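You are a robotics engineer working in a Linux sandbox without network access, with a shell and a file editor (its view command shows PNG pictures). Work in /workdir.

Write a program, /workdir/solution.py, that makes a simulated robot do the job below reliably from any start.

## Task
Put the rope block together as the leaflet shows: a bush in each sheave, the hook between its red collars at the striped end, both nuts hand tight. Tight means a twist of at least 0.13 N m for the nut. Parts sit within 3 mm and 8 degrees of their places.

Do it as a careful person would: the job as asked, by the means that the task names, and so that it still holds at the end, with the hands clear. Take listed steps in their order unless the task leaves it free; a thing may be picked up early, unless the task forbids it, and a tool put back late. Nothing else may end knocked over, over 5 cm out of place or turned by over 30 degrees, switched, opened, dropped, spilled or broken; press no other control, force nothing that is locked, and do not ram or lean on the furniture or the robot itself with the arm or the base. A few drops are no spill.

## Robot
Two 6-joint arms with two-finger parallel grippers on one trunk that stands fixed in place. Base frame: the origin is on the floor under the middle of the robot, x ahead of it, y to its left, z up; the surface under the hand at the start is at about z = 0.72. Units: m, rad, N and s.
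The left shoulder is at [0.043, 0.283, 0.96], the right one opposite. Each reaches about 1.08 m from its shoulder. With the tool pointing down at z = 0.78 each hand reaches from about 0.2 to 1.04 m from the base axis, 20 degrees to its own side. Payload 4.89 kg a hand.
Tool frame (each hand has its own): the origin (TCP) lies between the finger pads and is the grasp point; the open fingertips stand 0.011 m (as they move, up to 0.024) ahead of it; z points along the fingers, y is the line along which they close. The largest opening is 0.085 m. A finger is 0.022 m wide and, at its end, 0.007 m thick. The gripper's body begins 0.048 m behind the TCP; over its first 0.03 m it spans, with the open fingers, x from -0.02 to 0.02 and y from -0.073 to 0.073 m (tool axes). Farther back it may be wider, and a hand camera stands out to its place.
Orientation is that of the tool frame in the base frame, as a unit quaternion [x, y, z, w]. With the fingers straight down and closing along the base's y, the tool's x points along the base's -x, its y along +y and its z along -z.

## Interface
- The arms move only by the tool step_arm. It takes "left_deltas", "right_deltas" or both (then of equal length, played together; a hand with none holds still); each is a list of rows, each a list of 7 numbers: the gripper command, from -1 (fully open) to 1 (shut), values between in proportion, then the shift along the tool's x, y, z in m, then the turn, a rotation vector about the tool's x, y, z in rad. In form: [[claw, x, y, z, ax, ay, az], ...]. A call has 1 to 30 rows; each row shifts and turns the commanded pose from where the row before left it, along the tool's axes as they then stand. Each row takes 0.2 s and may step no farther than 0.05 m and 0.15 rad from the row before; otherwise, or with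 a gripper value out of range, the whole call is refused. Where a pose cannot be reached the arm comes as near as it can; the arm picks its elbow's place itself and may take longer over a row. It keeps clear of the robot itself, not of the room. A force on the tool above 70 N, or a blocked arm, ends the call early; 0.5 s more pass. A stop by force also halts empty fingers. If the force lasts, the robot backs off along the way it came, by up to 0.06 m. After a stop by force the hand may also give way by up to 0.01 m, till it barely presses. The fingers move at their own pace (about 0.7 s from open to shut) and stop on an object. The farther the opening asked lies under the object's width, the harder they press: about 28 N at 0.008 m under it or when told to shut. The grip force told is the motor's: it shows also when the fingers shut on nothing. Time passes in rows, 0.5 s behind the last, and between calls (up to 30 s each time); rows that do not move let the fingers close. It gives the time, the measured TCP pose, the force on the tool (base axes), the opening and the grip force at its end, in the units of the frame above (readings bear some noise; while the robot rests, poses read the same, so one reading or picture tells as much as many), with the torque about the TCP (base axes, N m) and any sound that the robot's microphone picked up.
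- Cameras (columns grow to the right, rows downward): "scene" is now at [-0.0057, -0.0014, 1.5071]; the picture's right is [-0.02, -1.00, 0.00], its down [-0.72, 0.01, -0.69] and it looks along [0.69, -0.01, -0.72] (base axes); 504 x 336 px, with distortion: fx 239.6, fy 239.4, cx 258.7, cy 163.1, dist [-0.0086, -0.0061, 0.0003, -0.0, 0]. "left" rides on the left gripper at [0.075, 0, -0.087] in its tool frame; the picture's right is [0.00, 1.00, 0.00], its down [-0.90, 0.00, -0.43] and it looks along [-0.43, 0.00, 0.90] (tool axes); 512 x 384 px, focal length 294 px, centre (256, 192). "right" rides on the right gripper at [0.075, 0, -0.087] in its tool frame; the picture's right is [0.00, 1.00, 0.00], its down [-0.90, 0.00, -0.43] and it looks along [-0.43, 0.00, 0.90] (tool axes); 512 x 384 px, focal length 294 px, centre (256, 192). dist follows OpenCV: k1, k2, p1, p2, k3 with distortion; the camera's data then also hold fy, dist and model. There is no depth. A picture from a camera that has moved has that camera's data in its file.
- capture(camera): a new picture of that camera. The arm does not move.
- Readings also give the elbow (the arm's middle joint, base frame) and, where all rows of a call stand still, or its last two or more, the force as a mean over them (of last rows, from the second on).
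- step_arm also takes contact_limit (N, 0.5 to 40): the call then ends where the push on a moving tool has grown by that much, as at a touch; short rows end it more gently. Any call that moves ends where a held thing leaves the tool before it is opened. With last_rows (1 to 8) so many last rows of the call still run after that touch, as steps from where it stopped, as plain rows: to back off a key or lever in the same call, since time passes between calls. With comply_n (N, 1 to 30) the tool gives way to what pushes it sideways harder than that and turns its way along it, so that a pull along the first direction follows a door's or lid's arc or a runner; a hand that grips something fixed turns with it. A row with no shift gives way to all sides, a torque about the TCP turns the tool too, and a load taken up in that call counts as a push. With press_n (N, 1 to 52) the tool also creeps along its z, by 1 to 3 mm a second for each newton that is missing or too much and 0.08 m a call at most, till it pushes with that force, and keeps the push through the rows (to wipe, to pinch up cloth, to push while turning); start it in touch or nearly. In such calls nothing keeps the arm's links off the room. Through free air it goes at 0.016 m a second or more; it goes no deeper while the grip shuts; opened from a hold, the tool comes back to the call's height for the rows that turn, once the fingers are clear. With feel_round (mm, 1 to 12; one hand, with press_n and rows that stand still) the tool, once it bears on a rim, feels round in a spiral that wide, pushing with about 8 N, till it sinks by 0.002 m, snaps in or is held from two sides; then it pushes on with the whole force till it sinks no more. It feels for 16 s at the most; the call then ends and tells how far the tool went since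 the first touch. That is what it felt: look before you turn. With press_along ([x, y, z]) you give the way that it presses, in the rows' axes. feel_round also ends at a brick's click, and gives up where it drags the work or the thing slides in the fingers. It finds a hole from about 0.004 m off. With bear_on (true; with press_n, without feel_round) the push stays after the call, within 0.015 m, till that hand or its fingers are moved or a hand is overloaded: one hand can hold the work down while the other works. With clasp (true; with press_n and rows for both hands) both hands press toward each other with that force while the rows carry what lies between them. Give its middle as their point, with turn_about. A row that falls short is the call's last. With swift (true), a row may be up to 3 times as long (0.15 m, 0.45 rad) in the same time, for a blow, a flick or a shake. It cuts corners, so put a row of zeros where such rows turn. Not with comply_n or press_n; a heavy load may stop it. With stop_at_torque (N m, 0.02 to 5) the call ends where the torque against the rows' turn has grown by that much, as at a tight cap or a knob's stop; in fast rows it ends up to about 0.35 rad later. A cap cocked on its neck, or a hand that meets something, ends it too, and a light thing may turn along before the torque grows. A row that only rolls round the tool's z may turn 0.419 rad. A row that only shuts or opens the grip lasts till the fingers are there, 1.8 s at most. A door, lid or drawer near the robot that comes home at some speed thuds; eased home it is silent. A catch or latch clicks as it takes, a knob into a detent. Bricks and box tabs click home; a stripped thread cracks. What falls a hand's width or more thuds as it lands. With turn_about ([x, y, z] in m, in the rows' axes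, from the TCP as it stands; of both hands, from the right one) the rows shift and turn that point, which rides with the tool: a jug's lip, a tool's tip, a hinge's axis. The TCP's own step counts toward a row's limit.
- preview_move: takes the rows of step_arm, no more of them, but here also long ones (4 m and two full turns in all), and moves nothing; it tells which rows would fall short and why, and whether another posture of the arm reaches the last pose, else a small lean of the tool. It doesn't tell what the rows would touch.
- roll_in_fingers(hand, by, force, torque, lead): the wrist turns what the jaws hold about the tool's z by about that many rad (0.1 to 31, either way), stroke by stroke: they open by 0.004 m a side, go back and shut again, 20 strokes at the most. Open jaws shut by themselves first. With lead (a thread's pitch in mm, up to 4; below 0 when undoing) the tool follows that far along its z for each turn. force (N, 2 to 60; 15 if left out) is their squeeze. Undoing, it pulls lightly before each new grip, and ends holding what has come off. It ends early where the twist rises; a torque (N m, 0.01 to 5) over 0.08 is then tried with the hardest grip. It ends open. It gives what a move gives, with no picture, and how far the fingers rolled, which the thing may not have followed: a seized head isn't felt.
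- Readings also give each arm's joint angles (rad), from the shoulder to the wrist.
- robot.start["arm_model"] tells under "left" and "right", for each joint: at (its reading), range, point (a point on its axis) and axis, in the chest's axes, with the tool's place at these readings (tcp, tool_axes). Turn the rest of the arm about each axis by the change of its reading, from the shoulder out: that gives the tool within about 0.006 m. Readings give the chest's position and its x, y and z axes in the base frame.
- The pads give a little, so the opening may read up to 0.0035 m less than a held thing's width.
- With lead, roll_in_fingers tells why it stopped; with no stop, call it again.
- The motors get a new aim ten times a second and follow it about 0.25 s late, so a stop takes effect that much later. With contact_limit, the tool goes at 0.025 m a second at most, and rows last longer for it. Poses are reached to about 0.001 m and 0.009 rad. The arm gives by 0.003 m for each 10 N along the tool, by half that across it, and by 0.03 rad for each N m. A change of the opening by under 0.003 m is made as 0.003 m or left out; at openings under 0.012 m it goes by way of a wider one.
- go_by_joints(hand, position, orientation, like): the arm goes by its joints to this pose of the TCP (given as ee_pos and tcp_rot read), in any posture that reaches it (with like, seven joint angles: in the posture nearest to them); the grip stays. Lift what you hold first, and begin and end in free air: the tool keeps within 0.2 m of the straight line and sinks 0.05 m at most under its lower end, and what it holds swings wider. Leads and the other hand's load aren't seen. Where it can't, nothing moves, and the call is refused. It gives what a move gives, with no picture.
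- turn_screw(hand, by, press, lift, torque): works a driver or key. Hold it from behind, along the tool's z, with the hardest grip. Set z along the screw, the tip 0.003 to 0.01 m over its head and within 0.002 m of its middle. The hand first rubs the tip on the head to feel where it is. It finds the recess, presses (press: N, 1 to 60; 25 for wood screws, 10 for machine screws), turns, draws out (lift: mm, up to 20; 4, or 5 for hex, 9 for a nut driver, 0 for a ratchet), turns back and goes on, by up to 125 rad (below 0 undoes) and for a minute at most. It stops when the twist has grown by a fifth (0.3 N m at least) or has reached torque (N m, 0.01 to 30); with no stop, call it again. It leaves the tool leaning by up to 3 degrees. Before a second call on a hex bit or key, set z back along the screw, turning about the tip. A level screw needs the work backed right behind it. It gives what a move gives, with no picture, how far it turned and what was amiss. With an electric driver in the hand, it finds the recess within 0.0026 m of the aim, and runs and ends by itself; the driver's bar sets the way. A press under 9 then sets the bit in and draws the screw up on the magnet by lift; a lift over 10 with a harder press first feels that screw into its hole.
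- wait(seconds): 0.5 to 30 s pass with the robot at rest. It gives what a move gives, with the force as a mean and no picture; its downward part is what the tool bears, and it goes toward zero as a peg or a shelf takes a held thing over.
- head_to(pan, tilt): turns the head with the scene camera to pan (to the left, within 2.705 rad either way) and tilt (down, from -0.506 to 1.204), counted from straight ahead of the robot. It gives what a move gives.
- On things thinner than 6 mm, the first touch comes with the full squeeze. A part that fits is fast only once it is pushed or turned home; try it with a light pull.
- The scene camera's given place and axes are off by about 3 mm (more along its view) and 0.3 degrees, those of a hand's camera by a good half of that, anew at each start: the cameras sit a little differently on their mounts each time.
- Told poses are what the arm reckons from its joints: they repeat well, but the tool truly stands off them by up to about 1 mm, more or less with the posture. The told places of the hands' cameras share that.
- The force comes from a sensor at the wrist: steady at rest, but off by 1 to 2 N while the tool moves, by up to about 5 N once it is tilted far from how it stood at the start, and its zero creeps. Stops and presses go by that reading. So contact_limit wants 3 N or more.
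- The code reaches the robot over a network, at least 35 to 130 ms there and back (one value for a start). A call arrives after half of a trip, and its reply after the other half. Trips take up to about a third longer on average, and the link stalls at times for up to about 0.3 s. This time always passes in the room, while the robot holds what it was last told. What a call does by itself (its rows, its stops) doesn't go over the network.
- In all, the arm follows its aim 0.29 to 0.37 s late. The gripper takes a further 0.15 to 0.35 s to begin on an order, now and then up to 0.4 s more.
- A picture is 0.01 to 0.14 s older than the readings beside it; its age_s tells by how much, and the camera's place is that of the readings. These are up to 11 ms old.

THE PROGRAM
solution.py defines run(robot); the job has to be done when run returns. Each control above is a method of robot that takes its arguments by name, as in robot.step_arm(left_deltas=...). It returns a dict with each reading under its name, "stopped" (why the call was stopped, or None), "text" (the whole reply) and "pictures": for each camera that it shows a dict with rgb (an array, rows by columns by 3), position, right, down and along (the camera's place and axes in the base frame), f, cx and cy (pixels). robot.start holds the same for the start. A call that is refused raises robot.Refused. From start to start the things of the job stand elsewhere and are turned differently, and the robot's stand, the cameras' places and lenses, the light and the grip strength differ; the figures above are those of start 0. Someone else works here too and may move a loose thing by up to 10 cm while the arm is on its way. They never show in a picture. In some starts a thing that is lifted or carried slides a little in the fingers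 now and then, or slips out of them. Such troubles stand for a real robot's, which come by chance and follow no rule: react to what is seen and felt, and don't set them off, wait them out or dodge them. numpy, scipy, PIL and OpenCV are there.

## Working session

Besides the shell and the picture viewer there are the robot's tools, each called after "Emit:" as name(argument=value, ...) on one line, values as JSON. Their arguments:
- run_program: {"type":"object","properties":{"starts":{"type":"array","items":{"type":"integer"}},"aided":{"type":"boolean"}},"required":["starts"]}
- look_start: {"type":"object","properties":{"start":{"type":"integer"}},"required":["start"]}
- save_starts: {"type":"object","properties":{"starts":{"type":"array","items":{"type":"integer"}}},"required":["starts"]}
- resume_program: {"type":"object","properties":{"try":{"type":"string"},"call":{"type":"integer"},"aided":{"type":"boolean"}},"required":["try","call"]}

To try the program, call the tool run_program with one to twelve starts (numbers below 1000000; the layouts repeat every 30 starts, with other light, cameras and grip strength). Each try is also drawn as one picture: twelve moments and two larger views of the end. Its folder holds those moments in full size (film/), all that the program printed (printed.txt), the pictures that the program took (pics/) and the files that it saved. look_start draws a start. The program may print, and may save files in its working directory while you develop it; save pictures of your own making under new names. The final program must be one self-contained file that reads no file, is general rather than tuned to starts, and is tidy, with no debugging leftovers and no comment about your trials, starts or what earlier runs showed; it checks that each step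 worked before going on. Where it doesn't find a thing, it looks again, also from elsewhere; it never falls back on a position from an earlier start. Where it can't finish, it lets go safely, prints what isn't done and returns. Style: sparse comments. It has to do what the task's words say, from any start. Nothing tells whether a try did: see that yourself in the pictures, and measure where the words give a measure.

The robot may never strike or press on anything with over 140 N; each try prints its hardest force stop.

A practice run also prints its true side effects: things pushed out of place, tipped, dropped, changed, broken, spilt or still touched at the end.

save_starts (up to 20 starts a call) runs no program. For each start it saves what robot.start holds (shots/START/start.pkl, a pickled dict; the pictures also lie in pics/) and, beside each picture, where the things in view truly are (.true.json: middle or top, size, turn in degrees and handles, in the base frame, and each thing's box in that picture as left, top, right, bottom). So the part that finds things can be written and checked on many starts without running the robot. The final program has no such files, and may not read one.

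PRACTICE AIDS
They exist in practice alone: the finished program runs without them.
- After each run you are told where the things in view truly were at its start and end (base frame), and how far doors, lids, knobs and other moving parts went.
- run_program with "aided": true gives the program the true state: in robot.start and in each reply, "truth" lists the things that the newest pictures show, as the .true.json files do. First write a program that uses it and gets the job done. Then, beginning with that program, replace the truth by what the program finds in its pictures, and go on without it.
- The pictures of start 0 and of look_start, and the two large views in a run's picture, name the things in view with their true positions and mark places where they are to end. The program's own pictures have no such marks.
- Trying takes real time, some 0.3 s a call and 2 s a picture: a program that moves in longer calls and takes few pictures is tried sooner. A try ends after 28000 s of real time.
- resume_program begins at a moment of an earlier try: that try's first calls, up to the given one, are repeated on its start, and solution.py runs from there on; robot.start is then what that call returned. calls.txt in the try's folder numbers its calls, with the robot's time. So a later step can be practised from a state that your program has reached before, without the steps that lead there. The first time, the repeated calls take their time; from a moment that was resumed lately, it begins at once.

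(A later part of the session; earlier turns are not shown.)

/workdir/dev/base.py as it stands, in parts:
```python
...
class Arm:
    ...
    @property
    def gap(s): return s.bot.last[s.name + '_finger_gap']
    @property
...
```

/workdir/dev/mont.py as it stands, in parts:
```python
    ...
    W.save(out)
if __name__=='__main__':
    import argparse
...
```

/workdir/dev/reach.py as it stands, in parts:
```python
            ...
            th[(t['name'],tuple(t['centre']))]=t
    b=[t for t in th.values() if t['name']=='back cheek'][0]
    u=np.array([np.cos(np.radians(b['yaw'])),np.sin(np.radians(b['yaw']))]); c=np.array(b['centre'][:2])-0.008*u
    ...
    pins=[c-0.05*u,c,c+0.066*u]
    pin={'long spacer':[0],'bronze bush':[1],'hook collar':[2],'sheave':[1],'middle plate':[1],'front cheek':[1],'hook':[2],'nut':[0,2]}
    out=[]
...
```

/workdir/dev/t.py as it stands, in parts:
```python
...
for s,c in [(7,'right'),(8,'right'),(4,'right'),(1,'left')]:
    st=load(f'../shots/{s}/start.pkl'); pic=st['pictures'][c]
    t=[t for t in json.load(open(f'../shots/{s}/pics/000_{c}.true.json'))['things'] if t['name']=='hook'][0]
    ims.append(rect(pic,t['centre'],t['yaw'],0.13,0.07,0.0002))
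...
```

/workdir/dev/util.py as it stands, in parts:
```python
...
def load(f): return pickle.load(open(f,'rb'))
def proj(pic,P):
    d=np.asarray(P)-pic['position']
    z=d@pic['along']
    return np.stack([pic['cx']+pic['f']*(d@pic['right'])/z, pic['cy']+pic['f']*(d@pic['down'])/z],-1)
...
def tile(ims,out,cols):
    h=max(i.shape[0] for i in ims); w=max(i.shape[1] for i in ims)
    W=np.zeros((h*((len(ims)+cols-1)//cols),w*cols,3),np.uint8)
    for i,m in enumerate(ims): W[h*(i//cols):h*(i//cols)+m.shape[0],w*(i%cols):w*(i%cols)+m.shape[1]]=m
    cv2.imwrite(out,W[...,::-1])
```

View /workdir/dev/m.png

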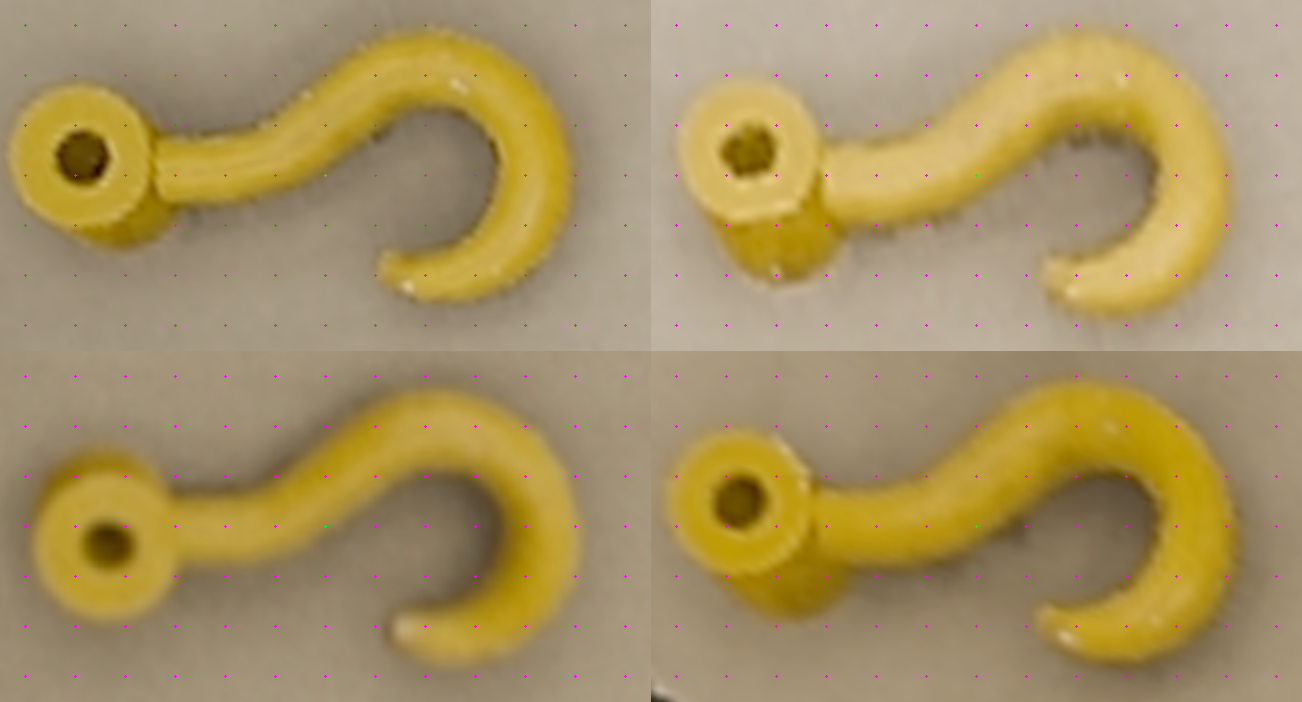

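```bash
cd /workdir/dev; cat > p1_shapes.py <<'E'
"""Assembles the two-sheave rope block in the order of its leaflet."""
import cv2
import numpy as np
from scipy import ndimage
from scipy.optimize import least_squares
from scipy.spatial.transform import Rotation

MM = 0.001
UP = np.array([0.0, 0.0, 1.0])


# ---------------------------------------------------------------- poses

def pose(position=(0, 0, 0), yaw=0.0, turn=None):
    T = np.eye(4)
    T[:3, :3] = Rotation.from_rotvec((0, 0, yaw) if turn is None else turn).as_matrix()
    T[:3, 3] = position
    return T


def carry(T, points):
    return np.asarray(points) @ T[:3, :3].T + T[:3, 3]


def shifted(T, by):
    return pose(by) @ T


def yaw_of(T):
    return np.arctan2(T[1, 0], T[0, 0])


def tilt_of(T):
    return np.arccos(np.clip(abs(T[2, 2]), 0, 1))


def wrap(angle, period=2 * np.pi):
    return (angle + period / 2) % period - period / 2


def unit(v):
    return v / np.maximum(np.linalg.norm(v, axis=-1, keepdims=True), 1e-12)


def apart(A, B):
    return np.linalg.norm(A[:2, 3] - B[:2, 3])


def tool_down(position, yaw=0.0, lean=0.0):
    """Fingers down; at yaw 0 the camera is on the robot's side and looks ahead."""
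    return pose(position, yaw) @ np.diag([-1.0, 1, -1, 1]) @ pose(turn=(0, lean, 0))


def tool_yaw(T):
    return np.arctan2(-T[0, 1], T[1, 1])


inv = np.linalg.inv


# ---------------------------------------------------------------- the parts

class Shape:
    """A flat part in its own frame: bars (x0, x1, radius) less bores (x, radius), in mm."""

    def __init__(self, name, colour, height, bars, bores=(), period=0.0, rings=()):
        self.name, self.colour, self.height, self.period = name, colour, height * MM, period
        self.bars = np.array(bars, float) * MM
        self.bores = np.array(bores, float).reshape(-1, 2) * MM
        self.rings = np.array(rings, float) * MM
        self.width = 2 * self.bars[0, 2]
        self.pins, self.stripe, self.tube = (), None, None

    def body(self, xy):
        x, y = xy[..., 0], xy[..., 1]
        return np.min([np.hypot(x - np.clip(x, a, b), y) - r for a, b, r in self.bars], axis=0)

    def outside(self, xy):
        """Distance from the outline, below 0 within it."""
        d = self.body(xy)
        if self.tube is not None:
            to_tube = np.linalg.norm(xy[..., None, :] - self.tube[:, :2], axis=-1)
            d = np.minimum(d, (to_tube - self.tube[:, 2]).min(-1))
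        return d

    def prepare(self):
        grid = np.stack(np.meshgrid(np.arange(-90, 115, 0.5), np.arange(-50, 50, 0.5)), -1) * MM
        depth = self.outside(grid)
        solid = grid[depth < 0]
        self.area, self.middle = len(solid) * 0.25 * MM ** 2, np.append(solid.mean(0), 0)
        self.reach = np.linalg.norm(solid, axis=1).max()
        face = depth < -(0.8 * MM if self.area < 1e-3 else 2 * MM)
        for x, r in self.bores:
            face &= np.hypot(grid[..., 0] - x, grid[..., 1]) > r + 0.9 * MM
        if self.stripe is not None:
            face &= np.abs(grid[..., 0] - self.stripe.mean()) > 8 * MM
        pick = np.random.default_rng(0).choice
        self.face = pick(grid[face], 120, replace=False)
        self.around = pick(grid[(depth > 3 * MM) & (depth < 7 * MM)], 120, replace=False)
        self.rim, self.normal = self.outline()
        return self

    def outline(self):
        rim, normal = [], []
        for a, b, r in self.bars:
            p, n = circle(0, r)
            p[:, 0] += np.where(n[:, 0] > 0, b, a)
            rim.append(p), normal.append(n)
            for side in (-1, 1):
                x = np.arange(a + MM, b, 1.5 * MM)
                rim.append(np.c_[x, 0 * x + side * r]), normal.append(np.c_[0 * x, 0 * x + side])
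        rim, normal = np.vstack(rim), np.vstack(normal)
        keep = self.outside(rim + 1.5 * MM * normal) > 1.45 * MM
        return rim[keep], normal[keep]

    def edges(self, eye):
        """Points on the edges that a camera at eye can see, with their tangents."""
        points, tangents = [], []

        def add(xy, z, normal):
            points.append(np.c_[xy, np.zeros(len(xy)) + z])
            tangents.append(np.c_[-normal[:, 1], normal[:, 0], np.zeros(len(xy))])

        top = self.height if eye[2] > self.height / 2 else 0.0
        add(self.rim, top, self.normal)
        facing = (unit(eye - np.append(self.rim, np.zeros((len(self.rim), 1)), 1))[:, :2]
                  * self.normal).sum(1) * self.height > 1.2 * MM
        add(self.rim[facing], self.height - top, self.normal[facing])
        for x, r in [*([] if self.pins else self.bores), *((0, r) for r in self.rings)]:
            p, n = circle(x, r)
            add(p, top, n)
        if self.stripe is not None:
            y = np.arange(-14, 15, 2) * MM
            for x in self.stripe:
                add(np.c_[0 * y + x, y], top, np.c_[0 * y + 1, 0 * y])
        if self.tube is not None:
            line = np.c_[self.tube[:, :2], np.full(len(self.tube), self.height / 2)]
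            along = unit(np.gradient(line, axis=0))
            across = unit(np.cross(along, eye - line)) * self.tube[:, 2:]
            for side in (-1, 1):
                points.append((line + side * across)[3:-1]), tangents.append(along[3:-1])
        if not self.period and len(self.bars) == 1 and not len(self.rings):
            r, z = self.width / 2, np.arange(1.5 * MM, self.height - MM, MM)
            away = np.arccos(min(1.0, r / max(np.hypot(*eye[:2]), 1e-6)))
            for angle in np.arctan2(eye[1], eye[0]) + np.array([-away, away]):
                if away > 1.0:
                    points.append(np.c_[0 * z + r * np.cos(angle), 0 * z + r * np.sin(angle), z])
                    tangents.append(np.tile(UP, (len(z), 1)))
        return np.vstack(points), np.vstack(tangents)

    def hides(self, points, eye, margin, body=True):
        """Which lines of sight from points to the eye pass through this part."""
        hidden = np.zeros(len(points), bool)
        sight = eye - points
        if body:
            rise = np.where(np.abs(sight[:, 2]) < 1e-6, 1e-6, sight[:, 2])
            for z in np.linspace(0, self.height, 3 if self.height < 5 * MM else 7):
                share = (z - points[:, 2]) / rise
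                hit = points[:, :2] + share[:, None] * sight[:, :2]
                hidden |= (share > 0.002) & (share < 1) & (self.outside(hit) < margin)
        for x, r, top in self.pins:
            flat = sight[:, :2]
            share = (((x, 0) - points[:, :2]) * flat).sum(1) / np.maximum((flat ** 2).sum(1), 1e-9)
            share = np.clip(share, 0, np.maximum((top - points[:, 2]) / sight[:, 2], 0))
            nearest = points[:, :2] + share[:, None] * flat
            hidden |= (share > 0) & (np.linalg.norm(nearest - (x, 0), axis=1) < r + margin)
        return hidden


class Hexagon(Shape):
    SIDES = np.array([(np.cos(a), np.sin(a)) for a in np.arange(6) * np.pi / 3])

    def body(self, xy):
        return (xy @ self.SIDES.T).max(-1) - self.width / 2

    def outline(self):
        steps = np.linspace(-0.22, 0.22, 6) * self.width
        rim = [n * self.width / 2 + s * np.array([-n[1], n[0]]) for n in self.SIDES for s in steps]
        return np.array(rim), np.repeat(self.SIDES, len(steps), axis=0)


def circle(x, r):
    count = max(24, int(2 * np.pi * r / (1.5 * MM)) // 4 * 4)
    angles = (np.arange(count) + 0.5) * 2 * np.pi / count
    normal = np.c_[np.cos(angles), np.sin(angles)]
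    return normal * r + (x, 0), normal


TURN = 2 * np.pi
PLAIN, AXLE, STRIPED = -50 * MM, 0.0, 66 * MM
PIN_TOP = {PLAIN: 60 * MM, AXLE: 48 * MM, STRIPED: 60 * MM}
CHEEK = [(0, 0, 33), (-50, 66, 17)], [(-50, 5.4), (0, 6.4), (66, 5.4)]

BACK = Shape('back cheek', 'blue', 4, *CHEEK, TURN)
FRONT = Shape('front cheek', 'blue', 4, *CHEEK, TURN)
PLATE = Shape('middle plate', 'grey', 4, [(0, 0, 33), (-50, 0, 17)], [(-50, 5.4), (0, 6.4)], TURN)
SHEAVE = Shape('sheave', 'grey', 16, [(0, 0, 28.5)], [(0, 10.4)], rings=(14.5, 21.5))
BUSH = Shape('bush', 'bronze', 17, [(0, 0, 9.6)], [(0, 6.5)])
SPACER = Shape('spacer', 'black', 17, [(0, 0, 9)], [(0, 5.7)])
COLLAR = Shape('collar', 'red', 12, [(0, 0, 12)], [(0, 5.6)])
NUT = Hexagon('nut', 'grey', 11, [(0, 0, 8.5)], [(0, 5.2)], TURN / 6)
HOOK = Shape('hook', 'yellow', 14, [(0, 0, 14)], [(0, 5.6)], TURN)

BACK.pins = [(x, 6 * MM if x == AXLE else 5 * MM, top) for x, top in PIN_TOP.items()]
BACK.stripe = FRONT.stripe = np.array([36, 48]) * MM
HOOK_LINE = np.array([
    (12, 0, 6.3), (22, 0, 6.4), (32, 2, 6.7), (40, 7, 7), (48, 13.5, 7.2), (57, 19, 7.3),
    (66, 20.5, 7.3), (75, 18, 7.3), (83, 11, 7.2), (86, 0, 7), (84, -10, 6.6), (77, -18, 5.8),
    (68, -21, 4.8), (61, -19.5, 3.8)]) * MM
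HOOK.tube = ndimage.zoom(HOOK_LINE, (4, 1), order=1)
for _shape in (BACK, FRONT, PLATE, SHEAVE, BUSH, SPACER, COLLAR, NUT, HOOK):
    _shape.prepare()

# The leaflet's steps: the part, its pin, and the height of its seat over the table.
STEPS = [(shape, pin, seat * MM) for shape, pin, seat in (
    (COLLAR, STRIPED, 4), (SPACER, PLAIN, 4), (BUSH, AXLE, 4),
    (SHEAVE, AXLE, 4), (PLATE, AXLE, 21), (HOOK, STRIPED, 16),
    (COLLAR, STRIPED, 30), (SPACER, PLAIN, 25), (BUSH, AXLE, 25),
    (SHEAVE, AXLE, 25), (FRONT, AXLE, 42), (NUT, PLAIN, 46), (NUT, STRIPED, 46))]


def fingertips(gap):
    """How far the fingertips stand ahead of the TCP at this opening."""
    return np.sqrt(0.057 ** 2 - ((gap - 0.0125) / 2) ** 2) - 0.0327


E
cat > p2_vision.py <<'E'
# ---------------------------------------------------------------- seeing

def ramp(value, low, high):
    return np.clip((value - low) / (high - low), 0, 1)


class View:
    """A picture of a hand's camera, with its colours told from the table's."""

    def __init__(self, picture, tool, gap, mount, table):
        self.told = np.eye(4)
        axes = np.array([picture[k] for k in ('right', 'down', 'along')], float).T
        self.told[:3, :3] = Rotation.from_matrix(axes).as_matrix()
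        self.told[:3, 3] = picture['position']
        self.f, self.centre = picture['f'], np.array([picture['cx'], picture['cy']]) - 0.5
        self.tool, self.table = tool, table
        self.remount(mount)
        self.rgb = np.asarray(picture['rgb'], np.float32)
        self.fingers = self.finger_mask(gap)
        self.colours = self.classify()
        logs = np.log(cv2.GaussianBlur(self.rgb, (0, 0), 0.6) + 30)
        light = logs.mean(2, keepdims=True)
        self.tones = np.dstack([light, 1.2 * (logs - light)]).astype(np.float32)

    def remount(self, mount):
        self.camera = self.told @ mount
        self.eye = self.camera[:3, 3]

    def project(self, points):
        q = (points - self.eye) @ self.camera[:3, :3]
        return self.centre + self.f * q[..., :2] / np.maximum(q[..., 2:], 0.01)

    def onto(self, pixels, z):
        xy = (np.asarray(pixels, float) - self.centre) / self.f
        ray = np.concatenate([xy, np.ones_like(xy[..., :1])], -1) @ self.camera[:3, :3].T
        return self.eye + ray * (z - self.eye[2]) / np.minimum(ray[..., 2:], -0.05)

    @staticmethod
    def sample(image, pixels):
        flat = pixels.reshape(-1, 2).astype(np.float32)
        padded = np.resize(flat, (len(flat) // 1024 + 1, 1024, 2))
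        values = cv2.remap(image, padded, None, cv2.INTER_LINEAR)
        return values.reshape(-1, *image.shape[2:])[:len(flat)].reshape(
            pixels.shape[:-1] + image.shape[2:])

    def finger_mask(self, gap):
        mask = np.zeros(self.rgb.shape[:2], np.uint8)
        inner, tip = gap / 2, fingertips(gap)
        solids = [[(11, inner, tip), (11, inner + 8 * MM, tip), (11, inner, tip - 0.04),
                   (11, inner + 0.016, tip - 0.014), (11, inner + 0.016, tip - 0.04)],
                  [(15, inner, tip - 0.038), (15, inner + 0.036, tip - 0.034),
                   (19, min(inner, 0.01), -0.06), (19, 0.075, -0.06), (19, 0.075, -0.035)]]
        for side in (-1, 1):
            for solid in solids:
                corners = [(s * x * MM, side * y, z) for x, y, z in solid for s in (-1, 1)]
                pixels = self.project(carry(self.tool, corners))
                cv2.fillConvexPoly(mask, cv2.convexHull(np.round(pixels).astype(np.int32)), 1)
        mask = cv2.dilate(mask, np.ones((7, 7), np.uint8))
        mask[:3] = mask[-10:] = mask[:, :3] = mask[:, -3:] = 1
        return mask

    def clear(self, pixels):
        return self.sample(1 - self.fingers.astype(np.float32), pixels) > 0.99

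    def classify(self):
        logs = np.log(cv2.GaussianBlur(self.rgb, (0, 0), 0.8) + 8)
        tone = np.dstack([logs[..., 0] - logs[..., 1], logs[..., 2] - logs[..., 1], logs.mean(2)])
        rows, columns = self.fingers.shape
        small = tone[2::4, 2::4]
        floor = self.onto(np.dstack(np.meshgrid(np.arange(2, columns, 4), np.arange(2, rows, 4))),
                          self.table)
        open_view = self.fingers[2::4, 2::4] == 0
        likely = open_view & (np.abs(floor[..., 0] - 0.7) < 0.22) & (np.abs(floor[..., 1]) < 0.62)
        seeds = small[likely if likely.sum() > 500 else open_view][:, :2]
        some = seeds[::max(1, len(seeds) // 300)]
        wood = some[np.argmax((np.abs(some[:, None] - some).sum(2) < 0.05).sum(1))]
        weight = (open_view & (np.abs(small[..., :2] - wood).sum(2) < 0.09)).astype(np.float32)
        overall = small[weight > 0].mean(0)
        local = ((cv2.GaussianBlur(small * weight[..., None], (0, 0), 8) + 0.02 * overall)
                 / (cv2.GaussianBlur(weight, (0, 0), 8)[..., None] + 0.02))
        r, b, light = np.moveaxis(tone - cv2.resize(local, (columns, rows)), 2, 0)
        blue, warm = ramp(b - r, 0.45, 0.6), ramp(-b, 0.14, 0.26) * ramp(light, -1.7, -1.3)
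        orange = ramp(r + 0.27 * b, -0.04, 0.04)
        maps = {
            'blue': blue,
            'grey': ramp(b - r, 0.08, 0.15) * (1 - blue) * ramp(light, -1.0, -0.75),
            'red': ramp(r + 0.7 * np.minimum(b, 0), 0.2, 0.35),
            'yellow': warm * (1 - orange),
            'bronze': warm * orange * (1 - ramp(r + 0.7 * b, 0.2, 0.35)),
            'black': ramp(-light, 0.5, 0.8) * ramp(b - r, -0.12, -0.02) * (1 - blue),
            'table': (1 - ramp(np.abs(b - r), 0.08, 0.15)) * ramp(light, -1.0, -0.7)}
        return {name: (value * (1 - self.fingers)).astype(np.float32) for name, value in maps.items()}

    def visible(self, points, others):
        seen = self.clear(self.project(points))
        for shape, T in others:
            back = inv(T)
            seen &= ~shape.hides(carry(back, points), carry(back, self.eye), 1.5 * MM)
        return seen

    def edges(self, shape, T, others=()):
        """The model's visible edge points and their normals in the picture."""
        eye = carry(inv(T), self.eye)
        points, tangents = shape.edges(eye)
        seen = self.visible(carry(T, points), others)
        seen &= ~shape.hides(points, eye, 1.5 * MM, body=False)
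        share = seen.mean()
        points, tangents = points[seen], tangents[seen]
        along = unit(self.project(carry(T, points + 1e-4 * tangents)) - self.project(carry(T, points)))
        return points, along[:, ::-1] * (1, -1), share

    def contrast(self, pixels, normals):
        along = normals[..., ::-1] * (0.7, -0.7)
        step = sum(self.sample(self.tones, pixels + 0.7 * normals + s * along)
                   - self.sample(self.tones, pixels - 0.7 * normals + s * along) for s in (-1, 1))
        return np.linalg.norm(step, axis=-1) / 2

    def nearest_edges(self, pixels, normals, span):
        """For each pixel the best edge along its normal: its offset and its strength."""
        offsets = np.arange(-span - 0.5, span + 0.51, 0.25)
        g = self.contrast(pixels[:, None] + offsets[:, None] * normals[:, None], normals[:, None])
        g = ndimage.gaussian_filter1d(g, 1.2, axis=1)
        before, at, after = g[:, :-2], g[:, 1:-1], g[:, 2:]
        merit = ((at > before) & (at >= after)) * np.sqrt(at) * np.exp(-(offsets[1:-1] / span) ** 2)
        i, k = np.arange(len(g)), merit.argmax(1)
        bend = np.minimum(before[i, k] - 2 * at[i, k] + after[i, k], -1e-9)
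        offset = offsets[k + 1] + np.clip(0.125 * (before[i, k] - after[i, k]) / bend, -0.2, 0.2)
        return offset, at[i, k] * (merit[i, k] > 0)

    def share(self, colour, xy, z, T, others=()):
        """How much of these points of a part shows this colour; None if few are in view."""
        points = carry(T, np.c_[xy, np.full(len(xy), z)])
        points = points[self.visible(points, others)]
        if len(points) < 0.15 * len(xy):
            return None
        return self.sample(self.colours[colour], self.project(points)).mean()


class Fit:
    """A part's model drawn onto a picture's edges.

    slack: how far the start may be off, along and about the part's own axes.
    """

    def __init__(self, view, shape, start, slack, others=(), spans=(3, 2, 1.5, 1.5)):
        self.view, self.shape, self.others = view, shape, others
        self.T, self.match, self.seen = start, 0.0, 0.0
        slack, change = np.asarray(slack, float), np.zeros(6)

        def moved(c):
            return start @ pose(c[:3] * slack[:3], turn=c[3:] * slack[3:])

        for span in spans:
            points, normals, self.seen = view.edges(shape, moved(change), others)
            if len(points) < 12:
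                return
            pixels = view.project(carry(moved(change), points))
            offset, strength = view.nearest_edges(pixels, normals, span)
            found = pixels + offset[:, None] * normals
            trust = ramp(strength, 0.02, 0.1)

            def misses(c):
                return ((view.project(carry(moved(c), points)) - found) * normals).sum(1)

            for _ in range(3):
                miss = misses(change)
                slope = np.array([misses(change + 1e-3 * e) - miss for e in np.eye(6)]).T / 1e-3
                weight = trust / (1 + (miss / (span / 3)) ** 2)
                change = change - np.linalg.solve(slope.T * weight @ slope + np.eye(6),
                                                  slope.T * weight @ miss + change)
        self.T = moved(change)
        close = (np.abs(misses(change)) < 1.0) * trust
        self.match = close.mean()
        self.pairs = points, found, normals, close

    def colour(self):
        top = self.shape.height * (carry(inv(self.T), self.view.eye)[2] > 0)
        return self.view.share(self.shape.colour, self.shape.face, top, self.T, self.others) or 0.0


def search(view, shape, starts, radius, others=(), axes=((1, 0, 0), (0, 1, 0))):
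    """The shift of one of these poses whose edges fall best on the picture's."""
    best, best_score = starts[0], -1.0
    step = max(0.9 * np.linalg.norm(starts[0][:3, 3] - view.eye) / view.f, radius / 12)
    line = np.arange(-round(radius / step), round(radius / step) + 1) * step
    shifts = np.dstack(np.meshgrid(line, line)).reshape(-1, 2) @ np.array(axes, float)
    for T in starts:
        points, normals, _ = view.edges(shape, T, others)
        if len(points) < 12:
            continue
        thin = slice(None, None, 1 + len(points) // 130)
        pixels = view.project(carry(T, points[thin]) + shifts[:, None])
        scores = np.minimum(view.contrast(pixels, normals[thin]), 0.2).mean(1)
        if scores.max() > best_score:
            best, best_score = shifted(T, shifts[scores.argmax()]), scores.max()
    return best


def yaws_by_colour(view, shape, middle, z, others=()):
    """The pose of a long part that best covers its colour near this blob."""
    line = np.arange(-4, 5) * 5 * MM
    shifts = np.dstack(np.meshgrid(line, line, [0.0])).reshape(-1, 3)
    own = view.colours[shape.colour]
    groups = [(shape.face[:60], own, 1.0), (shape.around[:60], own, -1.0)]
    if shape.stripe is not None:
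        band = np.array([(shape.stripe.mean(), y * MM) for y in range(-12, 13, 6)])
        groups.append((band, view.colours['yellow'], 0.3))
    best, best_score = None, -np.inf
    for yaw in np.arange(0, TURN, TURN / 48):
        T = pose((*middle[:2], z), yaw) @ pose(-shape.middle)
        scores = 0
        for xy, colour, sign in groups:
            points = carry(T, np.c_[xy, np.full(len(xy), 0.7 * shape.height)]) + shifts[:, None]
            scores = scores + sign * view.sample(colour, view.project(points)).mean(1)
        if scores.max() > best_score:
            best, best_score = shifted(T, shifts[scores.argmax()]), scores.max()
    return best


def lying_flat(height=1.0 * MM):
    return 5 * MM, 5 * MM, height, 1e-4, 1e-4, 0.2


def settle(view, shape, T, radius, others=(), spread=0.07, slack=lying_flat()):
    """Fits a part that lies flat within radius of this pose."""
    if not shape.period:
        turns = [0.0]
    elif shape is NUT:
        turns = np.arange(-3, 3) * TURN / 36
    else:
        turns = np.arange(-round(spread / 0.023), round(spread / 0.023) + 1) * 0.023
    starts = [T @ pose(shape.middle, turn) @ pose(-shape.middle) for turn in turns]
    return Fit(view, shape, search(view, shape, starts, radius, others), slack, others)


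def blobs(view, colour, z, least, most):
    """Where patches of this colour lie, if their area on the level z is within bounds."""
    mask = (view.colours[colour] > 0.5).astype(np.uint8)
    mask = cv2.morphologyEx(mask, cv2.MORPH_CLOSE, np.ones((3, 3), np.uint8))
    _, _, stats, centres = cv2.connectedComponentsWithStats(mask)
    for stat, centre in zip(stats[1:], centres[1:]):
        at, right, below = view.onto(centre + np.array([(0, 0), (1, 0), (0, 1)]), z)
        if least < stat[4] * abs(np.cross(right - at, below - at)[2]) < most:
            yield at


REST = 14 * MM


def detect(view, shape, others=(), near=None, within=np.inf):
    """All parts of one kind that lie flat in this view, the best fit first."""
    levels = [view.table + REST, view.table] if shape in (FRONT, PLATE) else [view.table]
    most = 1.6 * shape.area + 1.6 * shape.width * shape.height
    if shape.period == TURN:
        most *= 1.6
    fits = []
    for at in blobs(view, shape.colour, levels[0] + shape.height / 2, 0.25 * shape.area, most):
        if not (0.35 < at[0] < 1.05 and abs(at[1]) < 0.72):
            continue
        if near is not None and np.linalg.norm(at[:2] - near[:2]) > within:
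            continue
        if not view.visible(at[None] - UP * shape.height / 2, others)[0]:
            continue
        tries = []
        for z in levels:
            T = pose((at[0], at[1], z))
            if shape.period == TURN:
                T = yaws_by_colour(view, shape, at, z)
            tries.append(settle(view, shape, T, 6 * MM + 0.1 * shape.width * (not shape.period), others))
        fit = max(tries, key=lambda f: f.match)
        if genuine(fit) and all(apart(fit.T, f.T) > shape.width / 2 for f in fits):
            fits.append(fit)
    return sorted(fits, key=lambda f: -f.match)


def genuine(fit):
    view, shape = fit.view, fit.shape
    if fit.match < 0.45 or fit.seen < 0.5 or fit.colour() < 0.45:
        return False
    on_table = view.share('table', shape.around, view.table - fit.T[2, 3], fit.T,
                          [*fit.others, (shape, fit.T)])
    if on_table is not None and on_table < 0.4:
        return False
    if shape in (BACK, FRONT):
        return (pin_share(view, fit.T) > 0.3) == (shape is BACK)
    return True


def pin_share(view, T):
    """How far pins are seen to stand on a cheek at this pose."""
    T = shifted(T, (0, 0, view.table - T[2, 3]))
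    points = np.array([(x, 0, z) for x, top in PIN_TOP.items() for z in np.linspace(0.6, 0.97, 6) * top])
    pixels = view.project(carry(T, points))
    pixels = pixels[view.clear(pixels)]
    return view.sample(view.colours['grey'], pixels).mean() if len(pixels) else 0.0


E
cat > tdet.py <<'E'
import sys,json,time
exec(open('p1_shapes.py').read()+open('p2_vision.py').read())
from util import load,tile
NAMES={'back cheek':BACK,'front cheek':FRONT,'middle plate':PLATE,'sheave':SHEAVE,'bronze bush':BUSH,'long spacer':SPACER,'hook collar':COLLAR,'nut':NUT,'hook':HOOK}
OFF={BACK:0.008,FRONT:0.008,PLATE:-0.017,HOOK:0.042}
def mkview(pic,p,R,gap):
    T=np.eye(4);T[:3,:3]=R;T[:3,3]=p
    return View(pic,T,gap,np.eye(4),0.72)
def classimg(v):
    cols={'blue':(0,0,255),'grey':(200,200,200),'red':(255,0,0),'yellow':(255,255,0),'bronze':(255,128,0),'black':(160,0,160),'table':(0,70,0)}
    im=sum(v.colours[k][...,None]*np.array(c) for k,c in cols.items())
    return np.clip(im,0,255).astype(np.uint8)
def draw(v,fits,scale=1):
    im=cv2.resize(v.rgb.astype(np.uint8),None,fx=scale,fy=scale,interpolation=cv2.INTER_CUBIC)
    for f in fits:
        if not hasattr(f,'pairs'): continue
        uv=(v.project(carry(f.T,f.pairs[0]))+0.5)*scale-0.5
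        for (u,w),c in zip(uv,f.pairs[3]): cv2.circle(im,(int(round(u)),int(round(w))),0 if scale<3 else 1,(0,255,0) if c>0.5 else (255,0,255),-1)
    return im
def startview(s,c):
    st=load(f'../shots/{s}/start.pkl')
    return mkview(st['pictures'][c],st[c+'_ee_pos'],np.array(st['arm_model'][c]['tool_axes']),st[c+'_finger_gap'])
def truthof(s):
    th={}
    for c in ['scene','left','right']:
        for t in json.load(open(f'../shots/{s}/pics/000_{c}.true.json'))['things']: th[(t['name'],tuple(t['centre']))]=t
    return list(th.values())
def tpose(t):
    sh=NAMES[t['name']]
    return pose((*t['centre'][:2],0.734 if sh in(FRONT,PLATE) else 0.72),np.radians(t['yaw']))@pose((-OFF.get(sh,0),0,0))
def alldet(v):
    out=[]
    for sh in (BACK,FRONT,PLATE,SHEAVE,HOOK,COLLAR,BUSH,SPACER,NUT):
        out+=detect(v,sh,[(f.shape,f.T) for f in out if f.shape is not sh and not (sh is FRONT and f.shape is BACK)])
    return out
if __name__=='__main__':
  nm=nf=ng=0; E={}
  for s in range(30):
    th=[t for t in truthof(s) if t['name'] in NAMES]
    for c in ['left','right']:
        t0=time.time(); v=startview(s,c); fits=alldet(v); dt=time.time()-t0
        used=set()
        for t in th:
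            sh=NAMES[t['name']]; T=tpose(t)
            m=[f for f in fits if f.shape is sh and apart(f.T,T)<0.008]
            seen=v.edges(sh,T)[2]
            if m:
                used.add(id(m[0])); ng+=1; f=m[0]
                E.setdefault(sh.name,[]).append([*(f.T[:3,3]-T[:3,3])*1000,np.degrees(wrap(yaw_of(f.T)-yaw_of(T),sh.period)) if sh.period else 0,f.match,f.colour()])
            elif seen>0.75:
                f=settle(v,sh,T,0.004); nm+=1
                print('MISS',s,c,sh.name,'seen %.2f match %.2f col %.2f'%(seen,f.match,f.colour()),v.project(T[:3,3]).round(),'pins %.2f'%pin_share(v,f.T) if sh in(BACK,FRONT) else '')
        for f in fits:
            if id(f) not in used: nf+=1; print('FALSE',s,c,f.shape.name,f.T[:3,3].round(3),'seen %.2f match %.2f col %.2f'%(f.seen,f.match,f.colour()),v.project(f.T[:3,3]).round())
  print(ng,nm,nf,dt)
  np.set_printoptions(precision=2,suppress=True,linewidth=170)
  for k,e in E.items(): e=np.array(e); print(k,len(e),e.mean(0),e.std(0),e[:,4:].min(0))
E
python3 tdet.py; python3 - <<'E'
from tdet import *
ims=[]
for s,c in [(3,'right'),(4,'left'),(6,'left')]:
    v=startview(s,c); im=draw(v,alldet(v)); im[v.fingers>0]+=np.array([50,0,0],np.uint8); ims+=[im,classimg(v)]
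for n in ['claw0.5','claw-0.5']:
    d=load(f'../runs/006_start0/{n}.pkl'); v=mkview(d['pic'],d['p'],d['R'],d['gap']); im=draw(v,[]); im[v.fingers>0]+=np.array([50,0,0],np.uint8); ims+=[im]
tile(ims,'m.png',2)
E
```

```text
FALSE 1 left bush [0.683 0.348 0.72 ] seen 0.60 match 0.51 col 0.45 [358. 145.]
MISS 3 right bush seen 1.00 match 0.65 col 0.11 [370. 143.] 
MISS 3 right hook seen 1.00 match 0.81 col 0.42 [304. 271.] 
MISS 4 left middle plate seen 0.81 match 0.84 col 1.00 [349. 224.] 
FALSE 4 left middle plate [0.766 0.29  0.72 ] seen 0.87 match 0.70 col 0.94 [349. 223.]
FALSE 4 left bush [ 0.634 -0.185  0.72 ] seen 0.87 match 0.84 col 0.96 [ 17. 142.]
MISS 6 right back cheek seen 0.78 match 0.91 col 0.88 [492. 197.] pins 0.00
MISS 6 right bush seen 1.00 match 0.89 col 0.35 [395. 147.] 
FALSE 6 right front cheek [ 0.64  -0.045  0.72 ] seen 0.83 match 0.90 col 0.88 [494. 197.]
MISS 10 left sheave seen 1.00 match 0.80 col 1.00 [341. 178.] 
FALSE 10 left middle plate [0.725 0.331 0.72 ] seen 1.00 match 0.46 col 0.64 [343. 177.]
MISS 12 right bush seen 1.00 match 0.74 col 0.90 [452. 165.] 
MISS 12 right bush seen 1.00 match 0.70 col 0.99 [466. 235.] 
MISS 12 right collar seen 1.00 match 0.84 col 0.99 [480. 252.] 
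MISS 12 right nut seen 1.00 match 0.81 col 0.00 [441. 218.] 
FALSE 17 right middle plate [0.636 0.192 0.72 ] seen 0.59 match 0.59 col 0.87 [497. 180.]
MISS 20 left sheave seen 1.00 match 0.82 col 1.00 [240. 220.] 
FALSE 20 left middle plate [0.718 0.137 0.72 ] seen 1.00 match 0.48 col 0.66 [239. 220.]
MISS 23 left sheave seen 1.00 match 0.80 col 1.00 [190. 175.] 
FALSE 23 left middle plate [0.646 0.134 0.72 ] seen 1.00 match 0.47 col 0.66 [188. 175.]
MISS 24 left collar seen 1.00 match 0.81 col 0.99 [ 50. 179.] 
MISS 24 left hook seen 0.85 match 0.70 col 0.95 [ 45. 255.] 
FALSE 24 left hook [ 0.784 -0.216  0.72 ] seen 0.92 match 0.67 col 0.95 [ 48. 252.]
FALSE 24 left collar [ 0.642 -0.164  0.72 ] seen 1.00 match 0.79 col 1.00 [ 54. 177.]
MISS 24 right bush seen 1.00 match 0.96 col 0.31 [309.  94.] 
FALSE 27 left middle plate [0.758 0.347 0.72 ] seen 0.61 match 0.71 col 1.00 [387. 230.]
MISS 28 right spacer seen 1.00 match 0.67 col 0.46 [483. 245.] 
486 16 11 0.7812035083770752
back cheek 45 [-0.27  0.12 -0.64  3.98  0.89  0.89] [ 2.19  2.23  0.55 26.15  0.1   0.05] [0.53 0.76]
middle plate 27 [-0.21 -0.72  0.39 -2.73  0.88  0.99] [ 2.34  1.86  0.66 14.25  0.11  0.04] [0.47 0.77]
front cheek 29 [-0.88 -0.27 -0.58  0.12  0.85  0.99] [2.65 1.57 0.66 0.27 0.05 0.01] [0.73 0.96]
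sheave 58 [-0.56 -0.38  0.12  0.    0.91  1.  ] [2.06 1.5  0.22 0.   0.09 0.  ] [0.64 0.99]
bush 79 [-0.42  0.71 -0.04  0.    0.79  0.87] [2.02 2.39 0.07 0.   0.15 0.1 ] [0.48 0.59]
spacer 71 [-0.38  0.44 -0.07  0.    0.84  0.77] [2.26 1.97 0.04 0.   0.11 0.16] [0.55 0.45]
collar 81 [-0.27  0.67 -0.1   0.    0.9   0.99] [1.96 2.25 0.04 0.   0.09 0.01] [0.68 0.93]
hook 32 [-0.92  0.97 -0.21  0.36  0.86  0.85] [2.02 2.35 0.25 0.75 0.09 0.12] [0.63 0.55]
nut 64 [ 0.23  0.21 -0.01  1.38  0.9   0.96] [1.79 1.64 0.05 3.28 0.12 0.06] [0.58 0.66]
```

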